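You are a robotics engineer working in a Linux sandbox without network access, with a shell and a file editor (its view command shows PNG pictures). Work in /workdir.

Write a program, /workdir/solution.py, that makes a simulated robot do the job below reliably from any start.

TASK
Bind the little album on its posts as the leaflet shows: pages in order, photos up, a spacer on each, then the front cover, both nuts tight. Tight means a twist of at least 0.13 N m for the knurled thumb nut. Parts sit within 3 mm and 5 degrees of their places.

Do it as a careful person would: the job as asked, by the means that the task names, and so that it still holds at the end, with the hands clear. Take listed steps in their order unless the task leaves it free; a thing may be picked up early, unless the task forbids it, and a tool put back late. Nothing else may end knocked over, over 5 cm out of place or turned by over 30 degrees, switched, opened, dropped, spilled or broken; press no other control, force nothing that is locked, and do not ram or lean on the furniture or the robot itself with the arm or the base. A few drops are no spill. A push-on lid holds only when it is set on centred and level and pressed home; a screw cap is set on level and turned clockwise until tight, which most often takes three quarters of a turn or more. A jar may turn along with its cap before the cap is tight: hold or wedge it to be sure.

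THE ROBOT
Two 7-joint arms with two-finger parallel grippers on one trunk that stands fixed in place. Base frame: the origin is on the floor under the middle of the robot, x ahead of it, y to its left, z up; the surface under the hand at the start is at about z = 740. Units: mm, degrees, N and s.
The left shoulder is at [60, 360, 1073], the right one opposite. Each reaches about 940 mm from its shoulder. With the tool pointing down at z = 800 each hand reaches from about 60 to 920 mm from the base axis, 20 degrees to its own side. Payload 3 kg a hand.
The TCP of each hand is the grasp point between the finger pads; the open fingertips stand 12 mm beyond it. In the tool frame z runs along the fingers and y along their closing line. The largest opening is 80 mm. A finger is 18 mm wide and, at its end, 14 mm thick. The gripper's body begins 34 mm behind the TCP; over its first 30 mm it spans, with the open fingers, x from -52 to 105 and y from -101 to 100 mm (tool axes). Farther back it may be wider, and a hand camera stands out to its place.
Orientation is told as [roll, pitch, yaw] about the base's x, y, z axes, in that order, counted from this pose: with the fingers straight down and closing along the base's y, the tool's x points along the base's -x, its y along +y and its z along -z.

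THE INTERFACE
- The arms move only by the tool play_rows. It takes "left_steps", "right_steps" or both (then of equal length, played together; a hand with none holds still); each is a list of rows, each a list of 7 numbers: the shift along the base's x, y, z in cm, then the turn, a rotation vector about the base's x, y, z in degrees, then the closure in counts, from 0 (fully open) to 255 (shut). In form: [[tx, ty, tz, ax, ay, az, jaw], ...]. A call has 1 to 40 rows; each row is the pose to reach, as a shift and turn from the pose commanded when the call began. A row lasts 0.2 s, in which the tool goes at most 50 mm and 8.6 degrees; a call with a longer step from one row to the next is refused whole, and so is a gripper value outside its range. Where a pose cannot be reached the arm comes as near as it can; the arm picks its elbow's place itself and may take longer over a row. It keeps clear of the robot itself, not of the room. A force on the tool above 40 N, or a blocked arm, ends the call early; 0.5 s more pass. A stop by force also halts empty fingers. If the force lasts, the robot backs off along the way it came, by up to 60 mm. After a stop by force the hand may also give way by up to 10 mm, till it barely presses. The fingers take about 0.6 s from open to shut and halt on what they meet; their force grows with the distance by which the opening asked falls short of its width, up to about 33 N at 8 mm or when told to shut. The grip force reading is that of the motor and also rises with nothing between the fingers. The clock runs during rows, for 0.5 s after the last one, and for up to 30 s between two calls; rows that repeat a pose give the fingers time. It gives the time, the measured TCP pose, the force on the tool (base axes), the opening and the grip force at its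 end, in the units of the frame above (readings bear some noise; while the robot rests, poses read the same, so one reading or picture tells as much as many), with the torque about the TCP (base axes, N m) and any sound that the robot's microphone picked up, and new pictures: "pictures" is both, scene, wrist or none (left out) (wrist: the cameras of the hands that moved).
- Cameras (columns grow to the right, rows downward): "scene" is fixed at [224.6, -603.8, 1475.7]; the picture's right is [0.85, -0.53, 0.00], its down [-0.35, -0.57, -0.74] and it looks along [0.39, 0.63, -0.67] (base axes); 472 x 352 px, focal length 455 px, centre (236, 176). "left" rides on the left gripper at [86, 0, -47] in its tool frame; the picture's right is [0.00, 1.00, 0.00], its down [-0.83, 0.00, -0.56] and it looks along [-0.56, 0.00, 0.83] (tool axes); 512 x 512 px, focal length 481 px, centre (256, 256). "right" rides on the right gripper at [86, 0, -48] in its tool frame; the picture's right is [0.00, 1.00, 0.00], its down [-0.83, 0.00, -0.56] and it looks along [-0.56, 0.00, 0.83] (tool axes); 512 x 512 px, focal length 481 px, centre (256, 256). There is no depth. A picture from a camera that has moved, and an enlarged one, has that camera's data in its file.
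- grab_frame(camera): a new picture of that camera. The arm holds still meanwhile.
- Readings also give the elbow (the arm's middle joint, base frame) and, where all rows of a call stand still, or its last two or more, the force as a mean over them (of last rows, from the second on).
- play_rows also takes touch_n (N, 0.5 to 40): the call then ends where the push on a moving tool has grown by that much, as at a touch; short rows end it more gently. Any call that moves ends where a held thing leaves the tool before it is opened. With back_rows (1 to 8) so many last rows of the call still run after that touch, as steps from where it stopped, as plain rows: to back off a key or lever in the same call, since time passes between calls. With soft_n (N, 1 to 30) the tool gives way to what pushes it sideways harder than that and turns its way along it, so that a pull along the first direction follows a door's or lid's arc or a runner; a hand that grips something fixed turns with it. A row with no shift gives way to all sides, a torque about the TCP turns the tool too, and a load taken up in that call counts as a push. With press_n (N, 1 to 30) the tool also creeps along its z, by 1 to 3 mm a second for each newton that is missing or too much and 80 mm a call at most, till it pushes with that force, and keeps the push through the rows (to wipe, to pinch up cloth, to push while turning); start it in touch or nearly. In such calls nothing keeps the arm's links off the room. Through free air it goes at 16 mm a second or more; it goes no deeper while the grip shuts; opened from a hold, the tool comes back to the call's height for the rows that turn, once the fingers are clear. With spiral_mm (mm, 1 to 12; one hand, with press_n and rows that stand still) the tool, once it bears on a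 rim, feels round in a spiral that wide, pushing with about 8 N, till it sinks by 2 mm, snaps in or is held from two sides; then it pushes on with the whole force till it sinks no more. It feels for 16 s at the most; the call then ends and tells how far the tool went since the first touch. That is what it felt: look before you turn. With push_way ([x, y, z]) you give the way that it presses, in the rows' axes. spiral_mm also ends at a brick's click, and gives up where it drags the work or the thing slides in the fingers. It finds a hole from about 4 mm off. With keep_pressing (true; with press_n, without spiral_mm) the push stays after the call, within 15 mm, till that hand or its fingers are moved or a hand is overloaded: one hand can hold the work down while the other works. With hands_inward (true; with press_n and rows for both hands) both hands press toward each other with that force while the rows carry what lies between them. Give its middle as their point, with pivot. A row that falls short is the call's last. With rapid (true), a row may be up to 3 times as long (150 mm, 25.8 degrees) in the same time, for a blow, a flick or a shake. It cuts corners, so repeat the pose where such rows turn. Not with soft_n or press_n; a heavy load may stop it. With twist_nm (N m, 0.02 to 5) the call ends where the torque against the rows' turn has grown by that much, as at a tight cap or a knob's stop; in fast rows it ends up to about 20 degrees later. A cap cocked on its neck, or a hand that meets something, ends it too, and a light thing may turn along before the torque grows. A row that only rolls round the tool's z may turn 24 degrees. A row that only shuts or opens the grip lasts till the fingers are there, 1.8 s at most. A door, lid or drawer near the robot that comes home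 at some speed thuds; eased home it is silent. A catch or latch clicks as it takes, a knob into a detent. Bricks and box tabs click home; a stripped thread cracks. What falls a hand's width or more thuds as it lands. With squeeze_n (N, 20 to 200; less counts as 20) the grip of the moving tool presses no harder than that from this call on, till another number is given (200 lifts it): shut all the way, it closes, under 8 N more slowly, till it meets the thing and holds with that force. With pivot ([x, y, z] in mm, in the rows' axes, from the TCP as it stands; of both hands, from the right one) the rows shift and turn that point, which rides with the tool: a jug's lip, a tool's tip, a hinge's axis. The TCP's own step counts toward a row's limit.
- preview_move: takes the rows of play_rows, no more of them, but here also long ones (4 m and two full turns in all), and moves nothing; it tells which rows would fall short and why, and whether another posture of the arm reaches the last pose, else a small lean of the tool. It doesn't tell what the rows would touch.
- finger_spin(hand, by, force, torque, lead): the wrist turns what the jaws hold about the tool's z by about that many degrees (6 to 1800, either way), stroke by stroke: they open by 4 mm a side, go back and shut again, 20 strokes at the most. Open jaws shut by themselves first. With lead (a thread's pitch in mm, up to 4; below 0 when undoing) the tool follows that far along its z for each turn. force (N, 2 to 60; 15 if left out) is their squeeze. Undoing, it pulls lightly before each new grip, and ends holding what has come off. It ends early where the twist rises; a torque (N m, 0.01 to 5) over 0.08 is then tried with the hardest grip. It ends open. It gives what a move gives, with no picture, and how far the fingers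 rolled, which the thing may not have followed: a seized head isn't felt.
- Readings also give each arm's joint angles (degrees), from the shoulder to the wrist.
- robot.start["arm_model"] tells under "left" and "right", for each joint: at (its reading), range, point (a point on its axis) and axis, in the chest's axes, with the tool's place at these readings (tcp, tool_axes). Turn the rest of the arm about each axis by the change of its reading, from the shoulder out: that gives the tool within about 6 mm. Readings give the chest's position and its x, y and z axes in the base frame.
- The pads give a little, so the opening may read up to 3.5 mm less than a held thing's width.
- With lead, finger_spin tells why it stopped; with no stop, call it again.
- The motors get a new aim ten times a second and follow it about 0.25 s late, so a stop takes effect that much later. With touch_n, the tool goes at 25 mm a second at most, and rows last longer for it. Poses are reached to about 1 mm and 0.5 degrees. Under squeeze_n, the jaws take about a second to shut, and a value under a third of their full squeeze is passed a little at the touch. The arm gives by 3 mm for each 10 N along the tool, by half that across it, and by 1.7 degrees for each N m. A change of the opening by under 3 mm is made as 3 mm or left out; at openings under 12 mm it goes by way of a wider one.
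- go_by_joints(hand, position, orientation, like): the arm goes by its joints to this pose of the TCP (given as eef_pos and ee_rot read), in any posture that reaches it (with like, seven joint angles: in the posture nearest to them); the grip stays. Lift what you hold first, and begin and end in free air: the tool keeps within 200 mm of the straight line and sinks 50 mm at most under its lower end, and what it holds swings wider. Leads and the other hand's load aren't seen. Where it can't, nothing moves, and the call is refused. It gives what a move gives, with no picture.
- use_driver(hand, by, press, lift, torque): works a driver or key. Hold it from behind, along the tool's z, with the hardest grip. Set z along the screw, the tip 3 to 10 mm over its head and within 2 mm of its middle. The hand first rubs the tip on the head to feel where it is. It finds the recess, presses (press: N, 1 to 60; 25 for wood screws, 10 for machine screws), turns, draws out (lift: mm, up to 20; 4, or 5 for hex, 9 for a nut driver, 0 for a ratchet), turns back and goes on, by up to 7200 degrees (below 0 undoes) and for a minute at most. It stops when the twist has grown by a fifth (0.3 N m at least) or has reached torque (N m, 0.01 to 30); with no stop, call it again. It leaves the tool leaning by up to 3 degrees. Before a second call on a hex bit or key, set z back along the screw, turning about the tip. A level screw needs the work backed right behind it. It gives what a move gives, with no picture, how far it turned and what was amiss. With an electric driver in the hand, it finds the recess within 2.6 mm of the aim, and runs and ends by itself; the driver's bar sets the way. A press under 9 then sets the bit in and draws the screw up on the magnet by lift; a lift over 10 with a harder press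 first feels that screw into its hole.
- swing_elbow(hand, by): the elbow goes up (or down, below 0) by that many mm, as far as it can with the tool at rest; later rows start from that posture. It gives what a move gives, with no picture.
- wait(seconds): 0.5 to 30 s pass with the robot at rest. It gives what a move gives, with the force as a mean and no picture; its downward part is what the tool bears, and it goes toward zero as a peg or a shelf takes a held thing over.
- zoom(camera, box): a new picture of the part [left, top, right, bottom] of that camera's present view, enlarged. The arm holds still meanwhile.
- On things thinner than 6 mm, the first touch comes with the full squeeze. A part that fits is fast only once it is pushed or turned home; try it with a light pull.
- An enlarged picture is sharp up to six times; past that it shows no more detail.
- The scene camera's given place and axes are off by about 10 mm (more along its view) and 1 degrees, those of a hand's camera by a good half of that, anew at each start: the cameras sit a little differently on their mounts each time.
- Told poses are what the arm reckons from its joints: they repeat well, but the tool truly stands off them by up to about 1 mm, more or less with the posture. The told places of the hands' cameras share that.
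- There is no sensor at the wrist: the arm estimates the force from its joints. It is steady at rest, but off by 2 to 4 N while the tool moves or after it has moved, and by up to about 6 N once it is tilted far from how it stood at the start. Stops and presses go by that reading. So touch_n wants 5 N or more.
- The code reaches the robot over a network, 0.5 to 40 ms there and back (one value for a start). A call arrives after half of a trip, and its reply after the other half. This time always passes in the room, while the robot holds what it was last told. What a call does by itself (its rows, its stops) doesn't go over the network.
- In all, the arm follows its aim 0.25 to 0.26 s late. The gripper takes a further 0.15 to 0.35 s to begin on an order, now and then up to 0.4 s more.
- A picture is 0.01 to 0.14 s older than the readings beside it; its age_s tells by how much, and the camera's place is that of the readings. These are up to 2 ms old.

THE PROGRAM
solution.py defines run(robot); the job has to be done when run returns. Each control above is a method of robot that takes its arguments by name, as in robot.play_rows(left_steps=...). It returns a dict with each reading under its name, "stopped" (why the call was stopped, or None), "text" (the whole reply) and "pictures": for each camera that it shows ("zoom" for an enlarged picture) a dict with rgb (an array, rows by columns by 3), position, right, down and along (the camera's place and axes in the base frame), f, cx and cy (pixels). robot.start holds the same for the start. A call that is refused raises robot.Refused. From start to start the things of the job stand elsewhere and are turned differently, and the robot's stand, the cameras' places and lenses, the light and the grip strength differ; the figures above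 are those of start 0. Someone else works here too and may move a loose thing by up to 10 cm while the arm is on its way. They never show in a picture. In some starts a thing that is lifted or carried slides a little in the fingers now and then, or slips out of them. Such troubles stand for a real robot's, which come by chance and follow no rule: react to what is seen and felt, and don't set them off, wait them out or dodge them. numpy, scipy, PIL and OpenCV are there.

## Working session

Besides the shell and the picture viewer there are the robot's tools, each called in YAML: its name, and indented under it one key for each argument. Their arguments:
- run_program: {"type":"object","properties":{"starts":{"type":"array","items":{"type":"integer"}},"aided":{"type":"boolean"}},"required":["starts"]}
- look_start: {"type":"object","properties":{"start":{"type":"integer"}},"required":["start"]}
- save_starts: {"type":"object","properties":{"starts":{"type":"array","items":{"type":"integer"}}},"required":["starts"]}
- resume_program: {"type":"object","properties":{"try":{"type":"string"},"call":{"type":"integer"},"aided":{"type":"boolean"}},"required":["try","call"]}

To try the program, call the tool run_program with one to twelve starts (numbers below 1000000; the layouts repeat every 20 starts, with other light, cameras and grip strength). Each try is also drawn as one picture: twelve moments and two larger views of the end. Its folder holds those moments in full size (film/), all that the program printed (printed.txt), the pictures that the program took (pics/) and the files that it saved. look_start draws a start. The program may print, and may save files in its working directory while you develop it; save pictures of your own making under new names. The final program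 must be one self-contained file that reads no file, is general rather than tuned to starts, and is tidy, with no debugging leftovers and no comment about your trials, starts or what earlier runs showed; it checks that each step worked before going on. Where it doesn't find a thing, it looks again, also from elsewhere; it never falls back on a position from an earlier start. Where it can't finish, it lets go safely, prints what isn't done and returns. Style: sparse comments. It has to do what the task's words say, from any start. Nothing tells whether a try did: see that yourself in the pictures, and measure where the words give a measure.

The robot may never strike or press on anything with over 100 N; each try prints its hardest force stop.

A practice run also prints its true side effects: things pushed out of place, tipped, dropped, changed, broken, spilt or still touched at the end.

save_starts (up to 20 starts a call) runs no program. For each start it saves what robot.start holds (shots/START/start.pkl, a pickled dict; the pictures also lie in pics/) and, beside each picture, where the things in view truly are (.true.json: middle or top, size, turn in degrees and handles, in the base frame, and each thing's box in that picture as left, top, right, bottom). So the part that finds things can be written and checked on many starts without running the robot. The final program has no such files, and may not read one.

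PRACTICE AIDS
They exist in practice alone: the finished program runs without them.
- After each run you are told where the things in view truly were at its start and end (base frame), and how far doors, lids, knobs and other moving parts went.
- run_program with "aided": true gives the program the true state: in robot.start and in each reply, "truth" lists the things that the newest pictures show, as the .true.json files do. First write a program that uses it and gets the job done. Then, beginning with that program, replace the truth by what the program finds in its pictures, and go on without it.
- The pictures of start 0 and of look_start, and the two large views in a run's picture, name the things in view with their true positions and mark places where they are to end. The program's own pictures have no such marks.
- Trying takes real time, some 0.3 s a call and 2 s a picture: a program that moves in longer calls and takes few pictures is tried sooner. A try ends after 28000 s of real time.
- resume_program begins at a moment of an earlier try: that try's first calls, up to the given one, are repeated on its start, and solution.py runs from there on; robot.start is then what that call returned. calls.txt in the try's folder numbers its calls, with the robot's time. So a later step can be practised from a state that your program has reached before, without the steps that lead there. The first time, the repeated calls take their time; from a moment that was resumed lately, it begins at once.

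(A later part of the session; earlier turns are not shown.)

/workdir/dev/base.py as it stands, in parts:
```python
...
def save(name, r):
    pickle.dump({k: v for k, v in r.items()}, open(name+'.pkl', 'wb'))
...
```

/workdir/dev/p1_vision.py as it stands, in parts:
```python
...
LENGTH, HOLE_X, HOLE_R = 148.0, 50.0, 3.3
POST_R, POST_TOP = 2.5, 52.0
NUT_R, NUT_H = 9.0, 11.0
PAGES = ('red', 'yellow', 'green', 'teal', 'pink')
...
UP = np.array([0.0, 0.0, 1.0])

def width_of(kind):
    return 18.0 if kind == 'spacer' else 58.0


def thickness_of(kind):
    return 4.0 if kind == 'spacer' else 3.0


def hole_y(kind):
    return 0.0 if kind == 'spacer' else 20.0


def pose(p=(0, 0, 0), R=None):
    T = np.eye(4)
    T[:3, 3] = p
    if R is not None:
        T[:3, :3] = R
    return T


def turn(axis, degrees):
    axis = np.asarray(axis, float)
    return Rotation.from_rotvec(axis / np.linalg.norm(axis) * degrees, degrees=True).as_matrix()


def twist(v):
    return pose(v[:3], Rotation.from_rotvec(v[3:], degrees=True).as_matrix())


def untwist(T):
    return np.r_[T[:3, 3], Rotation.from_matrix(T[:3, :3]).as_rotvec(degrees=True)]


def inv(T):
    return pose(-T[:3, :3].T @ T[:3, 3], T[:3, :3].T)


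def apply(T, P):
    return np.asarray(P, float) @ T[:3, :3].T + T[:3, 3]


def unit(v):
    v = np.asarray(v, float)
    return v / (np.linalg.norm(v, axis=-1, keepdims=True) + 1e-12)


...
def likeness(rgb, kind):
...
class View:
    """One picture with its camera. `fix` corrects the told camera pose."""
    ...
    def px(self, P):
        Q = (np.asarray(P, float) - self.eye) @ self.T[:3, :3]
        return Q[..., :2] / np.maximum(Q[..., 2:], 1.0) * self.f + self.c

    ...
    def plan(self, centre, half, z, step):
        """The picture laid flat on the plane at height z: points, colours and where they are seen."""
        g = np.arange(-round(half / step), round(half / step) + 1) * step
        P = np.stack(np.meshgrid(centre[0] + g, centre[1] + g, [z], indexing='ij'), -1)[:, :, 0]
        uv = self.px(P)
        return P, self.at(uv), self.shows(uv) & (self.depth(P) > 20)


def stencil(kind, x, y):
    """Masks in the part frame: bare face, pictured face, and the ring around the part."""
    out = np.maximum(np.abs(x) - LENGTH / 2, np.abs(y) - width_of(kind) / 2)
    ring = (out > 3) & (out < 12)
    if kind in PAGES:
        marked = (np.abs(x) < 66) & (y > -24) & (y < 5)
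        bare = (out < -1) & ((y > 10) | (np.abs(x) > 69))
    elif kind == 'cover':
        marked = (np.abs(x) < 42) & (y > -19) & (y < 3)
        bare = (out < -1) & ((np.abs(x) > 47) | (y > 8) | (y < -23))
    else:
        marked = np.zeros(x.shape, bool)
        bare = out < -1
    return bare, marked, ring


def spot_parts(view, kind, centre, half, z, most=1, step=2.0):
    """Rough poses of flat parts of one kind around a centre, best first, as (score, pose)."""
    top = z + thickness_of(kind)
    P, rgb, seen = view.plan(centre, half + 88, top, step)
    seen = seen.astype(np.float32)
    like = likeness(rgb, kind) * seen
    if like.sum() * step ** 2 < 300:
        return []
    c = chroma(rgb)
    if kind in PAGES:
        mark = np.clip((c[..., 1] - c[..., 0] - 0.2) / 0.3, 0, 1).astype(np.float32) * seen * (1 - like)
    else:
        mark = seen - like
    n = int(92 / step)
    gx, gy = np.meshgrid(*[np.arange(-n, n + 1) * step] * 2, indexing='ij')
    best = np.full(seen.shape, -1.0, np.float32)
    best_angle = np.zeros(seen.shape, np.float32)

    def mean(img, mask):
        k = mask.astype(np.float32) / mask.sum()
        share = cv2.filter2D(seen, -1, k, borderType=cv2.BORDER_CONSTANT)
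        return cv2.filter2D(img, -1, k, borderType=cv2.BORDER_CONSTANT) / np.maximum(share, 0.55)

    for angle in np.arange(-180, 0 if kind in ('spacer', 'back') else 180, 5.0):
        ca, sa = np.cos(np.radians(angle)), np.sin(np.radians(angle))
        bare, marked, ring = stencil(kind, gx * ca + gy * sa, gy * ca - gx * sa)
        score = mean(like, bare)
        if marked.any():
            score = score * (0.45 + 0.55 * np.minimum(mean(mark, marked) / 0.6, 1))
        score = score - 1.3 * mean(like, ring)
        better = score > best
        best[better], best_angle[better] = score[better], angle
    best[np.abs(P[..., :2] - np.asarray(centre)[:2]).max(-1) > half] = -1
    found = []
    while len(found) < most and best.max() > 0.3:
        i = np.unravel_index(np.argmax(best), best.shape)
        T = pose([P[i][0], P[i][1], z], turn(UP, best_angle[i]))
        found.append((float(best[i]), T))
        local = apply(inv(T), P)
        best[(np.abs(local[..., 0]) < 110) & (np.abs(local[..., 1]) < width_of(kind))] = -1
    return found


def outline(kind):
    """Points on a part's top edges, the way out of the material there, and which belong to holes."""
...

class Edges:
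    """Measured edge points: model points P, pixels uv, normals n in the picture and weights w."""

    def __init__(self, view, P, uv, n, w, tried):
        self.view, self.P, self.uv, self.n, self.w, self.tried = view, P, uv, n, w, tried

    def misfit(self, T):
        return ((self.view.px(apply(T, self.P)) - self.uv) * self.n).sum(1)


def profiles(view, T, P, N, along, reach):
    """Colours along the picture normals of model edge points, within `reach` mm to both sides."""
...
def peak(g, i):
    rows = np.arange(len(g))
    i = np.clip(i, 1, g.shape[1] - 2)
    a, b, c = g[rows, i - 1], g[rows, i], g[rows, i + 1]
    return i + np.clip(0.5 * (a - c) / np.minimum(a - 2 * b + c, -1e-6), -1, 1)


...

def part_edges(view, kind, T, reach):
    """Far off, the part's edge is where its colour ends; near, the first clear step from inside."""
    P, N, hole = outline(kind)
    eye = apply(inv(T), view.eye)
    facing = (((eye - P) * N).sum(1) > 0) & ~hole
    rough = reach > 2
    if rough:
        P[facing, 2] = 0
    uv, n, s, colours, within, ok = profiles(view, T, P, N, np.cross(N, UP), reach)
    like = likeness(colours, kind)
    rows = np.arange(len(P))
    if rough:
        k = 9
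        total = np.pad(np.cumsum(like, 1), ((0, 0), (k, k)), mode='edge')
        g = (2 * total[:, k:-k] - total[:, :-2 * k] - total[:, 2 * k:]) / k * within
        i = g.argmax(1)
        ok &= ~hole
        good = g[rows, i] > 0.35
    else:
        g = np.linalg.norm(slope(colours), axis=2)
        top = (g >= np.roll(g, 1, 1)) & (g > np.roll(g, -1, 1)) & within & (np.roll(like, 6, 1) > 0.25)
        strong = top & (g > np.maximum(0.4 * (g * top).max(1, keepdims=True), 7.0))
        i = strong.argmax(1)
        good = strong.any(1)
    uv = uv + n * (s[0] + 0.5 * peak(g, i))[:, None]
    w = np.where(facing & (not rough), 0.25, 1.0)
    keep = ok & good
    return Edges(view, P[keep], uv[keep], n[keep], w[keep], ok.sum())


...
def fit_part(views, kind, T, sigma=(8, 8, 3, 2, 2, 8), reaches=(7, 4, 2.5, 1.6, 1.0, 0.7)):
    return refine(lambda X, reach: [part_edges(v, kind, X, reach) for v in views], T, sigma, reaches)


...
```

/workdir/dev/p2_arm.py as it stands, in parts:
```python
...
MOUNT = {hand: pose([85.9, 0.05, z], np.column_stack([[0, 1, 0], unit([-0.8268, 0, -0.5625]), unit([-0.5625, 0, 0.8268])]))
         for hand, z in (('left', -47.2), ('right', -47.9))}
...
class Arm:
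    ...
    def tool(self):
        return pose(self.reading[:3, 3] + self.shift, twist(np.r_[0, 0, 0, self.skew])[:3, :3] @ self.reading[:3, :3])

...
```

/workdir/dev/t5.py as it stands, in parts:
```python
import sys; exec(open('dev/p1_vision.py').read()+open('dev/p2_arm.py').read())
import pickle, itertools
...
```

View /tmp/m.png

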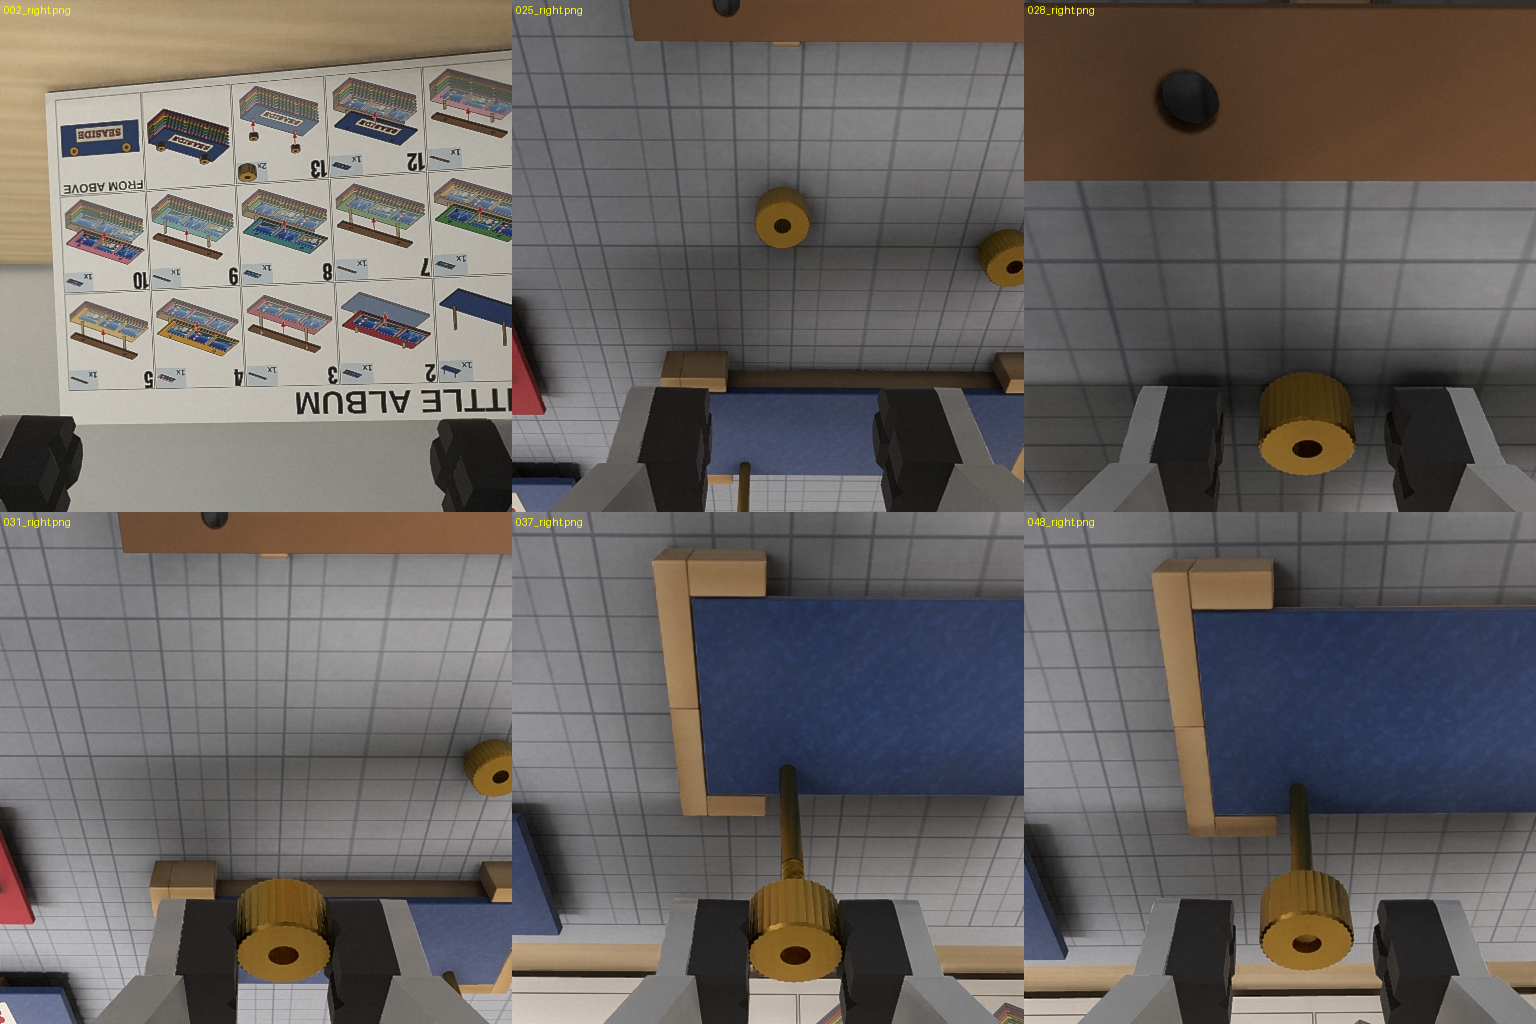

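```bash
cd /workdir; python3 - <<'E'
import json,glob,pickle
seen={}
for k in range(20):
    things={}
    for f in glob.glob(f'shots/{k}/pics/*.true.json'):
        d=json.load(open(f))
        if isinstance(d,dict): d=d.get('things',d)
        for t in d: things[t['name']]=t
    if k==0:
        for n,t in things.items(): print(n,{a:b for a,b in t.items() if a not in('name','box')})
    s=pickle.load(open(f'shots/{k}/start.pkl','rb'))
    lf=[t for n,t in things.items() if 'leaf' in n or 'sheet' in n]
    print(k,s['chest position'],[(t.get('middle') or t.get('top'),t.get('turn')) for t in lf])
E
grep -i -B1 -A6 "spin" runs/006_start2/printed.txt | cut -c1-330 | head -40
```

```text
red album page {'centre': [645.0, -180.0, 767.0], 'size': [148.0, 58.0, 7.0], 'yaw': -90.0, 'tilt': 0, 'foot_top_z': [764.0, 771.0]}
spacer strip {'centre': [515.0, 30.0, 766.0], 'size': [148.0, 18.0, 4.0], 'yaw': -90.0, 'tilt': 0, 'foot_top_z': [764.0, 768.0]}
yellow album page {'centre': [535.0, 240.0, 767.0], 'size': [148.0, 58.0, 7.0], 'yaw': -90.0, 'tilt': 0, 'foot_top_z': [764.0, 771.0]}
green album page {'centre': [755.0, 240.0, 767.0], 'size': [148.0, 58.0, 7.0], 'yaw': -90.0, 'tilt': 0, 'foot_top_z': [764.0, 771.0]}
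teal album page {'centre': [535.0, -180.0, 767.0], 'size': [148.0, 58.0, 7.0], 'yaw': -90.0, 'tilt': 0, 'foot_top_z': [764.0, 771.0]}
pink album page {'centre': [645.0, 240.0, 767.0], 'size': [148.0, 58.0, 7.0], 'yaw': -90.0, 'tilt': 0, 'foot_top_z': [764.0, 771.0]}
front cover {'centre': [755.0, -180.0, 766.0], 'size': [148.0, 58.0, 4.0], 'yaw': -90.0, 'tilt': 0, 'foot_top_z': [764.0, 768.0]}
knurled thumb nut {'centre': [580.0, -5.0, 759.0], 'size': [18.0, 18.0, 11.0], 'yaw': -90.0, 'tilt': 0, 'foot_top_z': [754.0, 765.0]}
back cover {'centre': [685.0, 30.0, 792.0], 'size': [148.0, 58.0, 52.0], 'yaw': -90.0, 'tilt': 0, 'foot_top_z': [766.0, 818.0]}
grey project board {'centre': [645.0, 30.0, 755.0], 'size': [840.0, 330.0, 30.0], 'yaw': -90.0, 'tilt': 0, 'foot_top_z': [740.0, 769.0]}
red twine {'centre': [762.0, 512.0, 745.0], 'corners': [[711.0, 529.0, 741.0], [711.0, 495.0, 741.0], [802.0, 499.0, 741.0], [802.0, 526.0, 741.0]], 'top_z': 751.0}
0 [-0.2, -0.2, 1073.2] []
1 [-0.1, -0.0, 1073.1] []
2 [-0.1, -0.0, 1073.1] [(None, None)]
3 [-0.1, -0.0, 1072.9] []
4 [-0.1, -0.0, 1073.0] []
5 [-0.1, -0.0, 1073.1] []
6 [-0.1, -0.1, 1073.0] []
7 [-0.0, 0.1, 1073.0] []
8 [-0.0, 0.1, 1072.9] []
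9 [-0.1, -0.0, 1072.9] []
10 [-0.0, -0.0, 1073.3] []
11 [0.1, 0.0, 1073.1] []
12 [-0.0, -0.0, 1073.1] []
13 [-0.1, -0.0, 1072.9] [(None, None)]
14 [0.0, -0.1, 1073.0] []
15 [0.1, 0.1, 1073.1] []
16 [0.1, 0.0, 1072.9] []
17 [-0.1, 0.1, 1073.1] []
18 [0.0, 0.2, 1072.9] [(None, None)]
19 [-0.0, -0.1, 1072.9] [(None, None)]
```

```bash
cd /workdir; python3 - <<'E'
import re
s=open('dev/p1_vision.py').read()
s=s.replace('''def width_of(kind):
    return 18.0 if kind == 'spacer' else 58.0


def thickness_of(kind):
    return 4.0 if kind == 'spacer' else 3.0


def hole_y(kind):
    return 0.0 if kind == 'spacer' else 20.0
''','''def length_of(kind):
    return 2 * NUT_R if kind == 'nut' else LENGTH


def width_of(kind):
    return {'spacer': 18.0, 'nut': 2 * NUT_R}.get(kind, 58.0)


def thickness_of(kind):
    return {'spacer': 4.0, 'nut': NUT_H, 'cover': 3.5, 'back': 3.5}.get(kind, 3.0)


def hole_y(kind):
    return 0.0 if kind in ('spacer', 'nut') else 20.0
''')
s=s.replace('''    out = np.maximum(np.abs(x) - LENGTH / 2, np.abs(y) - width_of(kind) / 2)
    ring = (out > 3) & (out < 12)
''','''    if kind == 'nut':
        r = np.hypot(x, y)
        return r < NUT_R - 1, np.zeros(x.shape, bool), (r > NUT_R + 7) & (r < NUT_R + 13)
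    out = np.maximum(np.abs(x) - LENGTH / 2, np.abs(y) - width_of(kind) / 2)
    ring = (out > 3) & (out < 12)
''')
s=s.replace('''    top = z + thickness_of(kind)
    P, rgb, seen = view.plan(centre, half + 88, top, step)
    seen = seen.astype(np.float32)
    like = likeness(rgb, kind) * seen
    if like.sum() * step ** 2 < 300:
        return []
''','''    size = length_of(kind) / 2 + 18
    P, rgb, seen = view.plan(centre, half + size, z + thickness_of(kind) / 2, step)
    seen = seen.astype(np.float32)
    like = likeness(rgb, kind) * seen
    if like.sum() * step ** 2 < 120:
        return []
''')
s=s.replace("    n = int(92 / step)\n","    n = int(size / step)\n")
s=s.replace("for angle in np.arange(-180, 0 if kind in ('spacer', 'back') else 180, 5.0):","for angle in np.arange(0, {'spacer': 180, 'back': 180, 'nut': 1}.get(kind, 360), 5.0):")
s=s.replace("best[(np.abs(local[..., 0]) < 110) & (np.abs(local[..., 1]) < width_of(kind))] = -1","best[(np.abs(local[..., 0]) < size + 4) & (np.abs(local[..., 1]) < width_of(kind))] = -1")
s=s.replace('''class Edges:''','''def nut_outline(eye):
    """The same for the silhouette of a nut, seen from `eye` in its own frame."""
    t = np.arange(48) * np.pi / 24
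    N = np.c_[np.cos(t), np.sin(t), 0 * t]
    far = ((eye - NUT_R * N) * N).sum(1) < 0
    P = (NUT_R - 0.2) * N + np.where(far == (eye[2] > NUT_H / 2), NUT_H - 0.2, 0.2)[:, None] * UP
    along = np.cross(N, UP)
    away = np.hypot(*eye[:2])
    for s in (-1, 1) if away > 3 * NUT_R else ():
        n = turn(UP, s * np.degrees(np.arccos(NUT_R / away))) @ unit(eye * [1, 1, 0])
        P = np.r_[P, (NUT_R - 0.1) * n + np.arange(1, NUT_H)[:, None] * UP]
        N, along = (np.r_[a, np.tile(b, (len(P) - len(a), 1))] for a, b in ((N, n), (along, UP)))
    return P, N, along


class Edges:''')
s=s.replace('''def part_edges(view, kind, T, reach):
    """Far off, the part's edge is where its colour ends; near, the first clear step from inside."""
    P, N, hole = outline(kind)
''','''def colour_end(like, within, k):
    total = np.pad(np.cumsum(like, 1), ((0, 0), (k, k)), mode='edge')
    g = (2 * total[:, k:-k] - total[:, :-2 * k] - total[:, 2 * k:]) / k * within
    return np.roll(g, 1, 1) / 2 + g / 2


def nut_edges(view, T, reach):
    P, N, along = nut_outline(apply(inv(T), view.eye))
    uv, n, s, colours, within, ok = profiles(view, T, P, N, along, reach)
    brass = colours @ np.float32([0.6, 0.4, -1.0]) / (colours.sum(2) + 25)
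    g = colour_end(np.clip(brass / 0.3, 0, 1) * (likeness(colours, 'nut') > 0.05), within, 5)
    keep = ok & (g.max(1) > 0.3)
    uv = uv + n * (s[0] + 0.5 * peak(g, g.argmax(1)))[:, None]
    return Edges(view, P[keep], uv[keep], n[keep], np.ones(keep.sum()), ok.sum())


def part_edges(view, kind, T, reach):
    """Far off, the part's edge is where its colour ends; near, the first clear step from inside."""
    if kind == 'nut':
        return nut_edges(view, T, reach)
    P, N, hole = outline(kind)
''')
s=s.replace('''        k = 9
        total = np.pad(np.cumsum(like, 1), ((0, 0), (k, k)), mode='edge')
        g = (2 * total[:, k:-k] - total[:, :-2 * k] - total[:, 2 * k:]) / k * within
''','''        g = colour_end(like, within, 9)
''')
open('dev/p1_vision.py','w').write(s)
E
cat > dev/load.py <<'E'
import sys, json, glob, pickle, os
from PIL import Image
exec(open('/workdir/dev/p1_vision.py').read()+open('/workdir/dev/p2_arm.py').read())
np.set_printoptions(precision=2,suppress=True,linewidth=200)
def pic(f):
    d=json.load(open(f[:-4]+'.json')); d['rgb']=np.array(Image.open(f).convert('RGB')); return d
def undump(f):
    d,extra=pickle.load(open(f,'rb')); v=View.__new__(View); v.__dict__.update(d); v.img=v.img.astype(np.float32); return v,extra
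def draw(v,sets,out=None,k=2):
    im=cv2.resize(np.clip(v.img,0,255).astype(np.uint8),None,fx=k,fy=k,interpolation=cv2.INTER_CUBIC)
    for uv,col in sets:
        for u in uv: cv2.circle(im,tuple(int(round(a)) for a in (np.clip(u,-9,9999)+.5)*k-.5),1,col,-1)
    if out: Image.fromarray(im).save(out)
    return im
E
cat > dev/t6.py <<'E'
exec(open('/workdir/dev/load.py').read())
fix=twist(np.array([-5.23,8.32,1.2,.05,.07,-.26]))
ims=[]
for n,guess in (('025',None),('028',None),('030',None),('031',1),('037',1),('048',1)):
    v=View(pic(f'runs/006_start2/pics/{n}_right.png'),fix); tool=v.told@inv(MOUNT['right'])
    if n=='025':
        c=spot_parts(v,'nut',(530,-105),100,754,most=3,step=1.5); print([(round(s,2),T[:3,3]) for s,T in c]); T0=c[0][1]; T=T0
    elif guess: T=pose(tool[:3,3]+[0,0,-15])
    T,f,sp=fit_part([v],'nut',T,sigma=(5,5,0.01 if n<'031' else 3,.01,.01,.01),reaches=(5,3,1.5,1))
    T2,f2,sp2=fit_part([v],'nut',T,sigma=(5,5,3,5,5,.01),reaches=(3,1.5,1))
    print(n,T[:3,3],round(f,2),sp[:3],'tool',tool[:3,3],'| free',untwist(T2),round(f2,2))
    e=part_edges(v,'nut',T,1); im=draw(v,[(e.uv,(255,0,0)),(v.px(apply(T,e.P)),(0,255,0))],k=3); u=(v.px(T[:3,3]+5*UP)*3).astype(int)
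    im=np.pad(im,((200,200),(200,200),(0,0))); ims.append(im[u[1]:u[1]+400,u[0]:u[0]+400])
Image.fromarray(np.vstack([np.hstack(ims[:3]),np.hstack(ims[3:])])).save('/tmp/m.png')
E
python3 dev/t6.py; grep -h -i "nut\|spin\|stopp" runs/006_start2/printed.txt | cut -c1-300 | head
```

```text
[(1.0, array([ 534.5, -105. ,  754. ])), (0.96, array([546.5, -27. , 754. ]))]
025 [ 532.76 -105.71  754.  ] 1.0 [0.15 0.11 0.01] tool [ 530.75 -105.25  849.44] | free [ 532.35 -105.76  754.84   -0.25   -0.98    0.  ] 1.0
028 [ 533.49 -105.42  754.  ] 0.4 [0.13 0.08 0.01] tool [ 530.01 -105.73  768.7 ] | free [ 530.68 -105.58  756.09    0.14    1.47   -0.  ] 0.99
030 [ 533.42 -105.19  754.  ] 0.43 [0.13 0.08 0.01] tool [ 531.72 -105.66  768.59] | free [ 530.65 -105.32  756.07    0.46    1.9     0.  ] 0.88
031 [ 529.74 -104.93  837.69] 0.65 [0.45 0.08 0.32] tool [ 530.24 -105.27  850.78] | free [ 528.91 -104.94  838.2    -0.05    2.7    -0.01] 0.76
037 [ 656.11 -120.84  822.27] 0.78 [0.43 0.07 0.32] tool [ 655.87 -121.13  835.64] | free [ 655.37 -120.87  822.72    0.1     3.      0.  ] 0.81
048 [ 656.87 -121.14  809.99] 0.91 [0.43 0.07 0.34] tool [ 655.47 -121.38  826.67] | free [ 657.34 -121.2   809.73   -0.59   -2.23   -0.  ] 0.93
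stopped stopped in row 14 (right hand): the force on the tool changed by as much as was asked; the commanded pose now lies on the row's line, as far along as the tool got
table t=18.4 p=[409.4, -190.1, 752.5] r=[-0.1, 0.0, -0.1] F=[0.9, -0.7, 0.7] T=[-0.1, -0.06, 0.07] w=0.0 g=19.6 q=[23.9, 21.4, 0.7, 154.6, -5.7, 4.1, 30.5] st=stopped in row 14 (right hand): the force on the tool changed by as much as was asked; the commanded pose now lies on the row's line, as far 
stopped stopped in row 13 (right hand): the force on the tool changed by as much as was asked; the commanded pose now lies on the row's line, as far along as the tool got
push t=22.4 p=[422.3, -190.0, 756.7] r=[-0.1, 0.5, 0.2] F=[0.3, 0.9, 1.6] T=[-0.05, 0.07, 0.04] w=0.0 g=19.5 q=[21.9, 21.3, 1.9, 152.6, -5.3, 6.6, 28.8] st=stopped in row 13 (right hand): the force on the tool changed by as much as was asked; the commanded pose now lies on the row's line, as far alo
stopped stopped in row 10 (right hand): the force on the tool changed by as much as was asked; the commanded pose now lies on the row's line, as far along as the tool got
board t=29.5 p=[503.9, -190.2, 766.6] r=[0.2, 0.0, -0.1] F=[0.8, 0.2, 0.2] T=[0.09, 0.21, 0.03] w=0.0 g=19.4 q=[18.4, 25.3, 2.0, 140.0, -2.5, 14.7, 22.7] st=stopped in row 10 (right hand): the force on the tool changed by as much as was asked; the commanded pose now lies on the row's line, as far al
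[{'name': 'red album page', 'centre': [596.0, -280.0, 767.0], 'size': [148.0, 58.0, 7.0], 'yaw': -90.0, 'tilt': 0, 'foot_top_z': [764.0, 771.0]}, {'name': 'spacer strip', 'centre': [655.0, 255.0, 766.0], 'size': [148.0, 18.0, 4.0], 'yaw': 0.0, 'tilt': 0, 'foot_top_z': [764.0, 768.0]}, {'name': 'yell
[{'name': 'red album page', 'centre': [596.0, -280.0, 767.0], 'size': [148.0, 58.0, 7.0], 'yaw': -90.0, 'tilt': 0, 'foot_top_z': [764.0, 771.0]}, {'name': 'spacer strip', 'centre': [655.0, 255.0, 766.0], 'size': [148.0, 18.0, 4.0], 'yaw': 0.0, 'tilt': 0, 'foot_top_z': [764.0, 768.0]}, {'name': 'yell
[{'name': 'knurled thumb nut', 'centre': [547.0, -25.0, 759.0], 'size': [18.0, 18.0, 11.0], 'yaw': 76.0, 'tilt': 0, 'foot_top_z': [754.0, 765.0]}, {'name': 'knurled thumb nut', 'centre': [655.0, -120.0, 826.0], 'size': [18.0, 18.0, 11.0], 'yaw': -90.0, 'tilt': 0, 'foot_top_z': [821.0, 832.0]}, {'nam
stopped stopped in row 13 (right hand): the force on the tool changed by as much as was asked; the commanded pose now lies on the row's line, as far along as the tool got
```

View /tmp/m.png

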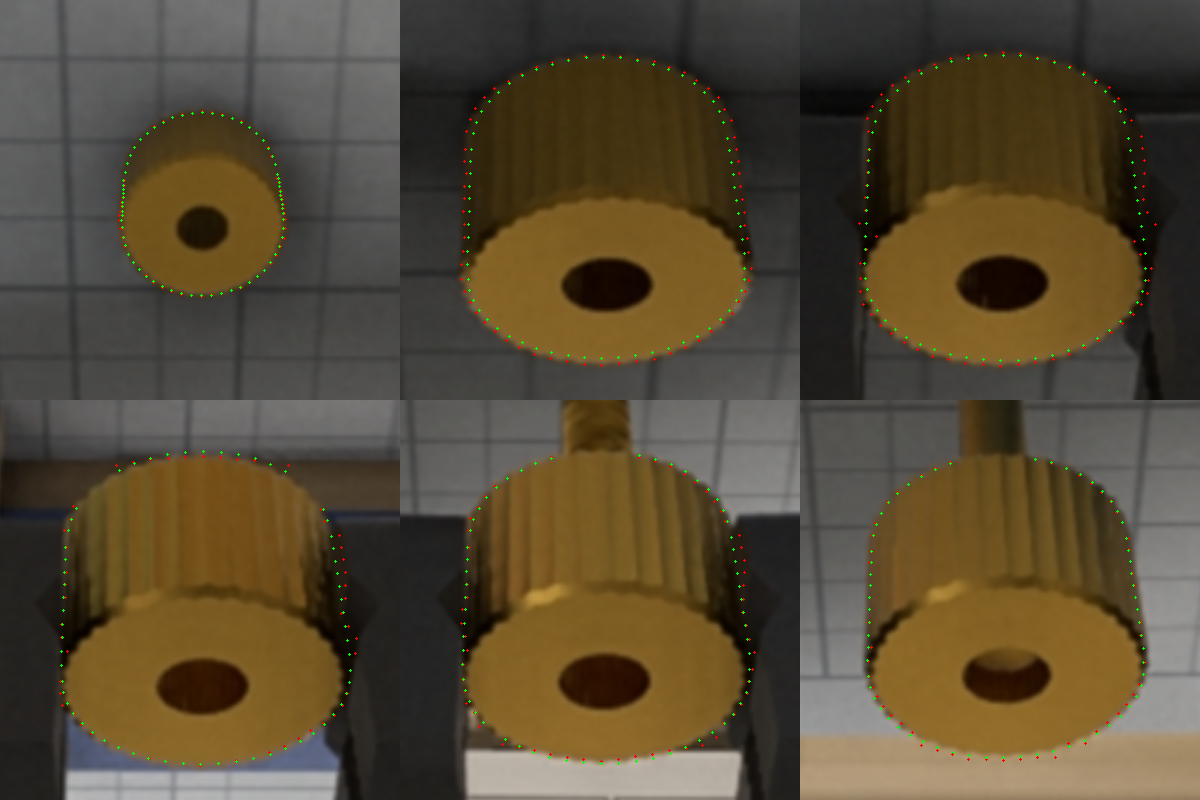

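```bash
cd /workdir; grep -o "'knurled thumb nut', 'centre': [^}]*}" runs/006_start2/printed.txt | cut -c1-170; grep -o "'back cover', 'centre': [^}]*}" runs/006_start2/printed.txt | cut -c1-170 | head -2; grep -n "fix\|nut" runs/006_start2/solution.py | head -20; tail -12 runs/006_start2/printed.txt | cut -c1-600 | grep -v "^\[{"
```

```text
'knurled thumb nut', 'centre': [547.0, -25.0, 759.0], 'size': [18.0, 18.0, 11.0], 'yaw': 76.0, 'tilt': 0, 'foot_top_z': [754.0, 765.0]}
'knurled thumb nut', 'centre': [531.0, -105.0, 759.0], 'size': [18.0, 18.0, 11.0], 'yaw': -90.0, 'tilt': 0, 'foot_top_z': [754.0, 765.0]}
'knurled thumb nut', 'centre': [547.0, -25.0, 759.0], 'size': [18.0, 18.0, 11.0], 'yaw': 76.0, 'tilt': 0, 'foot_top_z': [754.0, 765.0]}
'knurled thumb nut', 'centre': [529.0, -105.0, 841.0], 'size': [18.0, 18.0, 11.0], 'yaw': -90.0, 'tilt': 0, 'foot_top_z': [836.0, 847.0]}
'knurled thumb nut', 'centre': [547.0, -25.0, 759.0], 'size': [18.0, 18.0, 11.0], 'yaw': 76.0, 'tilt': 0, 'foot_top_z': [754.0, 765.0]}
'knurled thumb nut', 'centre': [655.0, -120.0, 826.0], 'size': [18.0, 18.0, 11.0], 'yaw': -90.0, 'tilt': 0, 'foot_top_z': [821.0, 832.0]}
'knurled thumb nut', 'centre': [547.0, -25.0, 759.0], 'size': [18.0, 18.0, 11.0], 'yaw': 76.0, 'tilt': 0, 'foot_top_z': [754.0, 765.0]}
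'knurled thumb nut', 'centre': [656.0, -120.0, 819.0], 'size': [18.0, 18.0, 11.0], 'yaw': -90.0, 'tilt': 0, 'foot_top_z': [813.0, 824.0]}
'knurled thumb nut', 'centre': [547.0, -25.0, 759.0], 'size': [18.0, 18.0, 11.0], 'yaw': 76.0, 'tilt': 0, 'foot_top_z': [754.0, 765.0]}
'knurled thumb nut', 'centre': [656.0, -120.0, 817.0], 'size': [18.0, 18.0, 11.0], 'yaw': -88.0, 'tilt': 0, 'foot_top_z': [812.0, 823.0]}
'knurled thumb nut', 'centre': [547.0, -25.0, 759.0], 'size': [18.0, 18.0, 11.0], 'yaw': 76.0, 'tilt': 0, 'foot_top_z': [754.0, 765.0]}
'knurled thumb nut', 'centre': [656.0, -120.0, 816.0], 'size': [18.0, 18.0, 11.0], 'yaw': -87.0, 'tilt': 0, 'foot_top_z': [810.0, 821.0]}
'knurled thumb nut', 'centre': [547.0, -25.0, 759.0], 'size': [18.0, 18.0, 11.0], 'yaw': 76.0, 'tilt': 0, 'foot_top_z': [754.0, 765.0]}
'knurled thumb nut', 'centre': [656.0, -120.0, 814.0], 'size': [18.0, 18.0, 11.0], 'yaw': -69.0, 'tilt': 0, 'foot_top_z': [809.0, 820.0]}
'back cover', 'centre': [636.0, -70.0, 792.0], 'size': [148.0, 58.0, 52.0], 'yaw': -90.0, 'tilt': 0, 'foot_top_z': [766.0, 818.0]}
'back cover', 'centre': [636.0, -70.0, 792.0], 'size': [148.0, 58.0, 52.0], 'yaw': -90.0, 'tilt': 0, 'foot_top_z': [766.0, 818.0]}
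61:    r=robot.grab_frame(camera=h); print([t for t in r['truth'] if 'nut' in t['name'] or 'back' in t['name']])
63:    print([t for t in r['truth'] if 'nut' in t['name'] or 'back' in t['name']])
66:        r=robot.grab_frame(camera=h); print([t for t in r['truth'] if 'nut' in t['name'] or 'back' in t['name']])
right_ft_force: [3.2, -0.7, -0.6]
right_mean force: [3.17, -0.52, -0.65]
right_torque: [0.13, 0.26, -0.03]
right_width: 28.2
right_grip_force: 0.2
right_joint angles: [21.2, 35.5, 0.7, 105.6, 0.2, 39.3, 22.2]
right_elbow: [293.9, -268.0, 1282.1]
chest position: [-0.1, -0.0, 1073.1]
chest axes: [[1.0, 0.0, 0.0], [0.0, 1.0, 0.0], [0.0, 0.0, 1.0]]
fingers rolled: 720.0
strokes: 6
```

```bash
cd /workdir; python3 - <<'E'
s=open('dev/p1_vision.py').read()
s=s.replace('''    brass = colours @ np.float32([0.6, 0.4, -1.0]) / (colours.sum(2) + 25)
    g = colour_end(np.clip(brass / 0.3, 0, 1) * (likeness(colours, 'nut') > 0.05), within, 5)
    keep = ok & (g.max(1) > 0.3)
''','''    brass = colours @ np.float32([0.6, 0.4, -1.0])
    g = colour_end(brass, within, 4) * (np.roll(likeness(colours, 'nut'), 5, 1) > 0.2)
    keep = ok & (g.max(1) > 5)
''')
s=s.replace('''    P = (NUT_R - 0.2) * N + np.where(far == (eye[2] > NUT_H / 2), NUT_H - 0.2, 0.2)[:, None] * UP
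    along = np.cross(N, UP)
''','''    above = eye[2] > NUT_H / 2
    P = np.r_[(NUT_R - 0.2) * N + np.where(far == above, NUT_H - 0.2, 0.2)[:, None] * UP,
              BORE_R * N[::2] + above * NUT_H * UP]
    N = np.r_[N, -N[::2]]
    along = np.cross(N, UP)
''')
s=s.replace("NUT_R, NUT_H = 9.0, 11.0","NUT_R, NUT_H, BORE_R = 9.0, 11.0, 2.8")
s=s.replace("    uv, n, s, colours, within, ok = profiles(view, T, P, N, along, reach)\n    brass","    uv, n, s, colours, within, ok = profiles(view, T, P, N, along, reach)\n    if reach > 2:\n        ok &= np.hypot(P[:, 0], P[:, 1]) > 2 * BORE_R\n    brass")
open('dev/p1_vision.py','w').write(s)
E
sed -i 's/0.01 if n<.031. else 3/0.01 if n<"031" else 3/; s/100,754,most/100,754.6,most/' dev/t6.py
cat >> dev/t6.py <<'E'
E
sed -i 's/    e=part_edges(v,.nut.,T,1);/    e=part_edges(v,"nut",T2,1); m=e.misfit(T2); b=np.hypot(*e.P[:,:2].T)<5; print("   misfit bore",m[b].mean().round(2),"rim",m[~b].mean().round(2)); T=T2 if n>"030" else T; e=part_edges(v,"nut",T,1);/' dev/t6.py; python3 dev/t6.py
```

```text
[(1.0, array([ 534.5, -105. ,  754.6])), (0.97, array([545. , -27. , 754.6]))]
025 [ 532.24 -105.78  754.6 ] 0.95 [0.12 0.1  0.01] tool [ 530.75 -105.25  849.44] | free [ 532.2  -105.8   754.45   -0.13    1.02    0.  ] 0.95
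   misfit bore -0.11 rim 0.09
028 [ 532.82 -105.48  754.6 ] 0.79 [0.1  0.06 0.01] tool [ 530.01 -105.73  768.7 ] | free [ 531.32 -105.54  755.62    0.2     0.84    0.  ] 0.97
   misfit bore -0.15 rim 0.03
030 [ 532.7  -105.47  754.6 ] 0.8 [0.09 0.07 0.01] tool [ 531.72 -105.66  768.59] | free [ 532.25 -105.5   754.93   -0.09    0.09   -0.  ] 0.8
   misfit bore -0.12 rim 0.28
031 [ 530.95 -105.08  837.  ] 0.84 [0.42 0.07 0.3 ] tool [ 530.24 -105.27  850.78] | free [ 530.95 -105.08  837.01    0.01   -0.04    0.  ] 0.84
   misfit bore 0.09 rim 0.51
037 [ 656.7  -120.92  821.74] 0.82 [0.42 0.07 0.31] tool [ 655.87 -121.13  835.64] | free [ 656.52 -120.9   821.82    0.21    0.61   -0.  ] 0.82
   misfit bore 0.09 rim 0.12
048 [ 656.95 -121.11  809.76] 0.91 [0.41 0.07 0.32] tool [ 655.47 -121.38  826.67] | free [ 656.54 -121.12  809.94   -0.01    1.84    0.  ] 0.91
   misfit bore -0.37 rim 0.06
```

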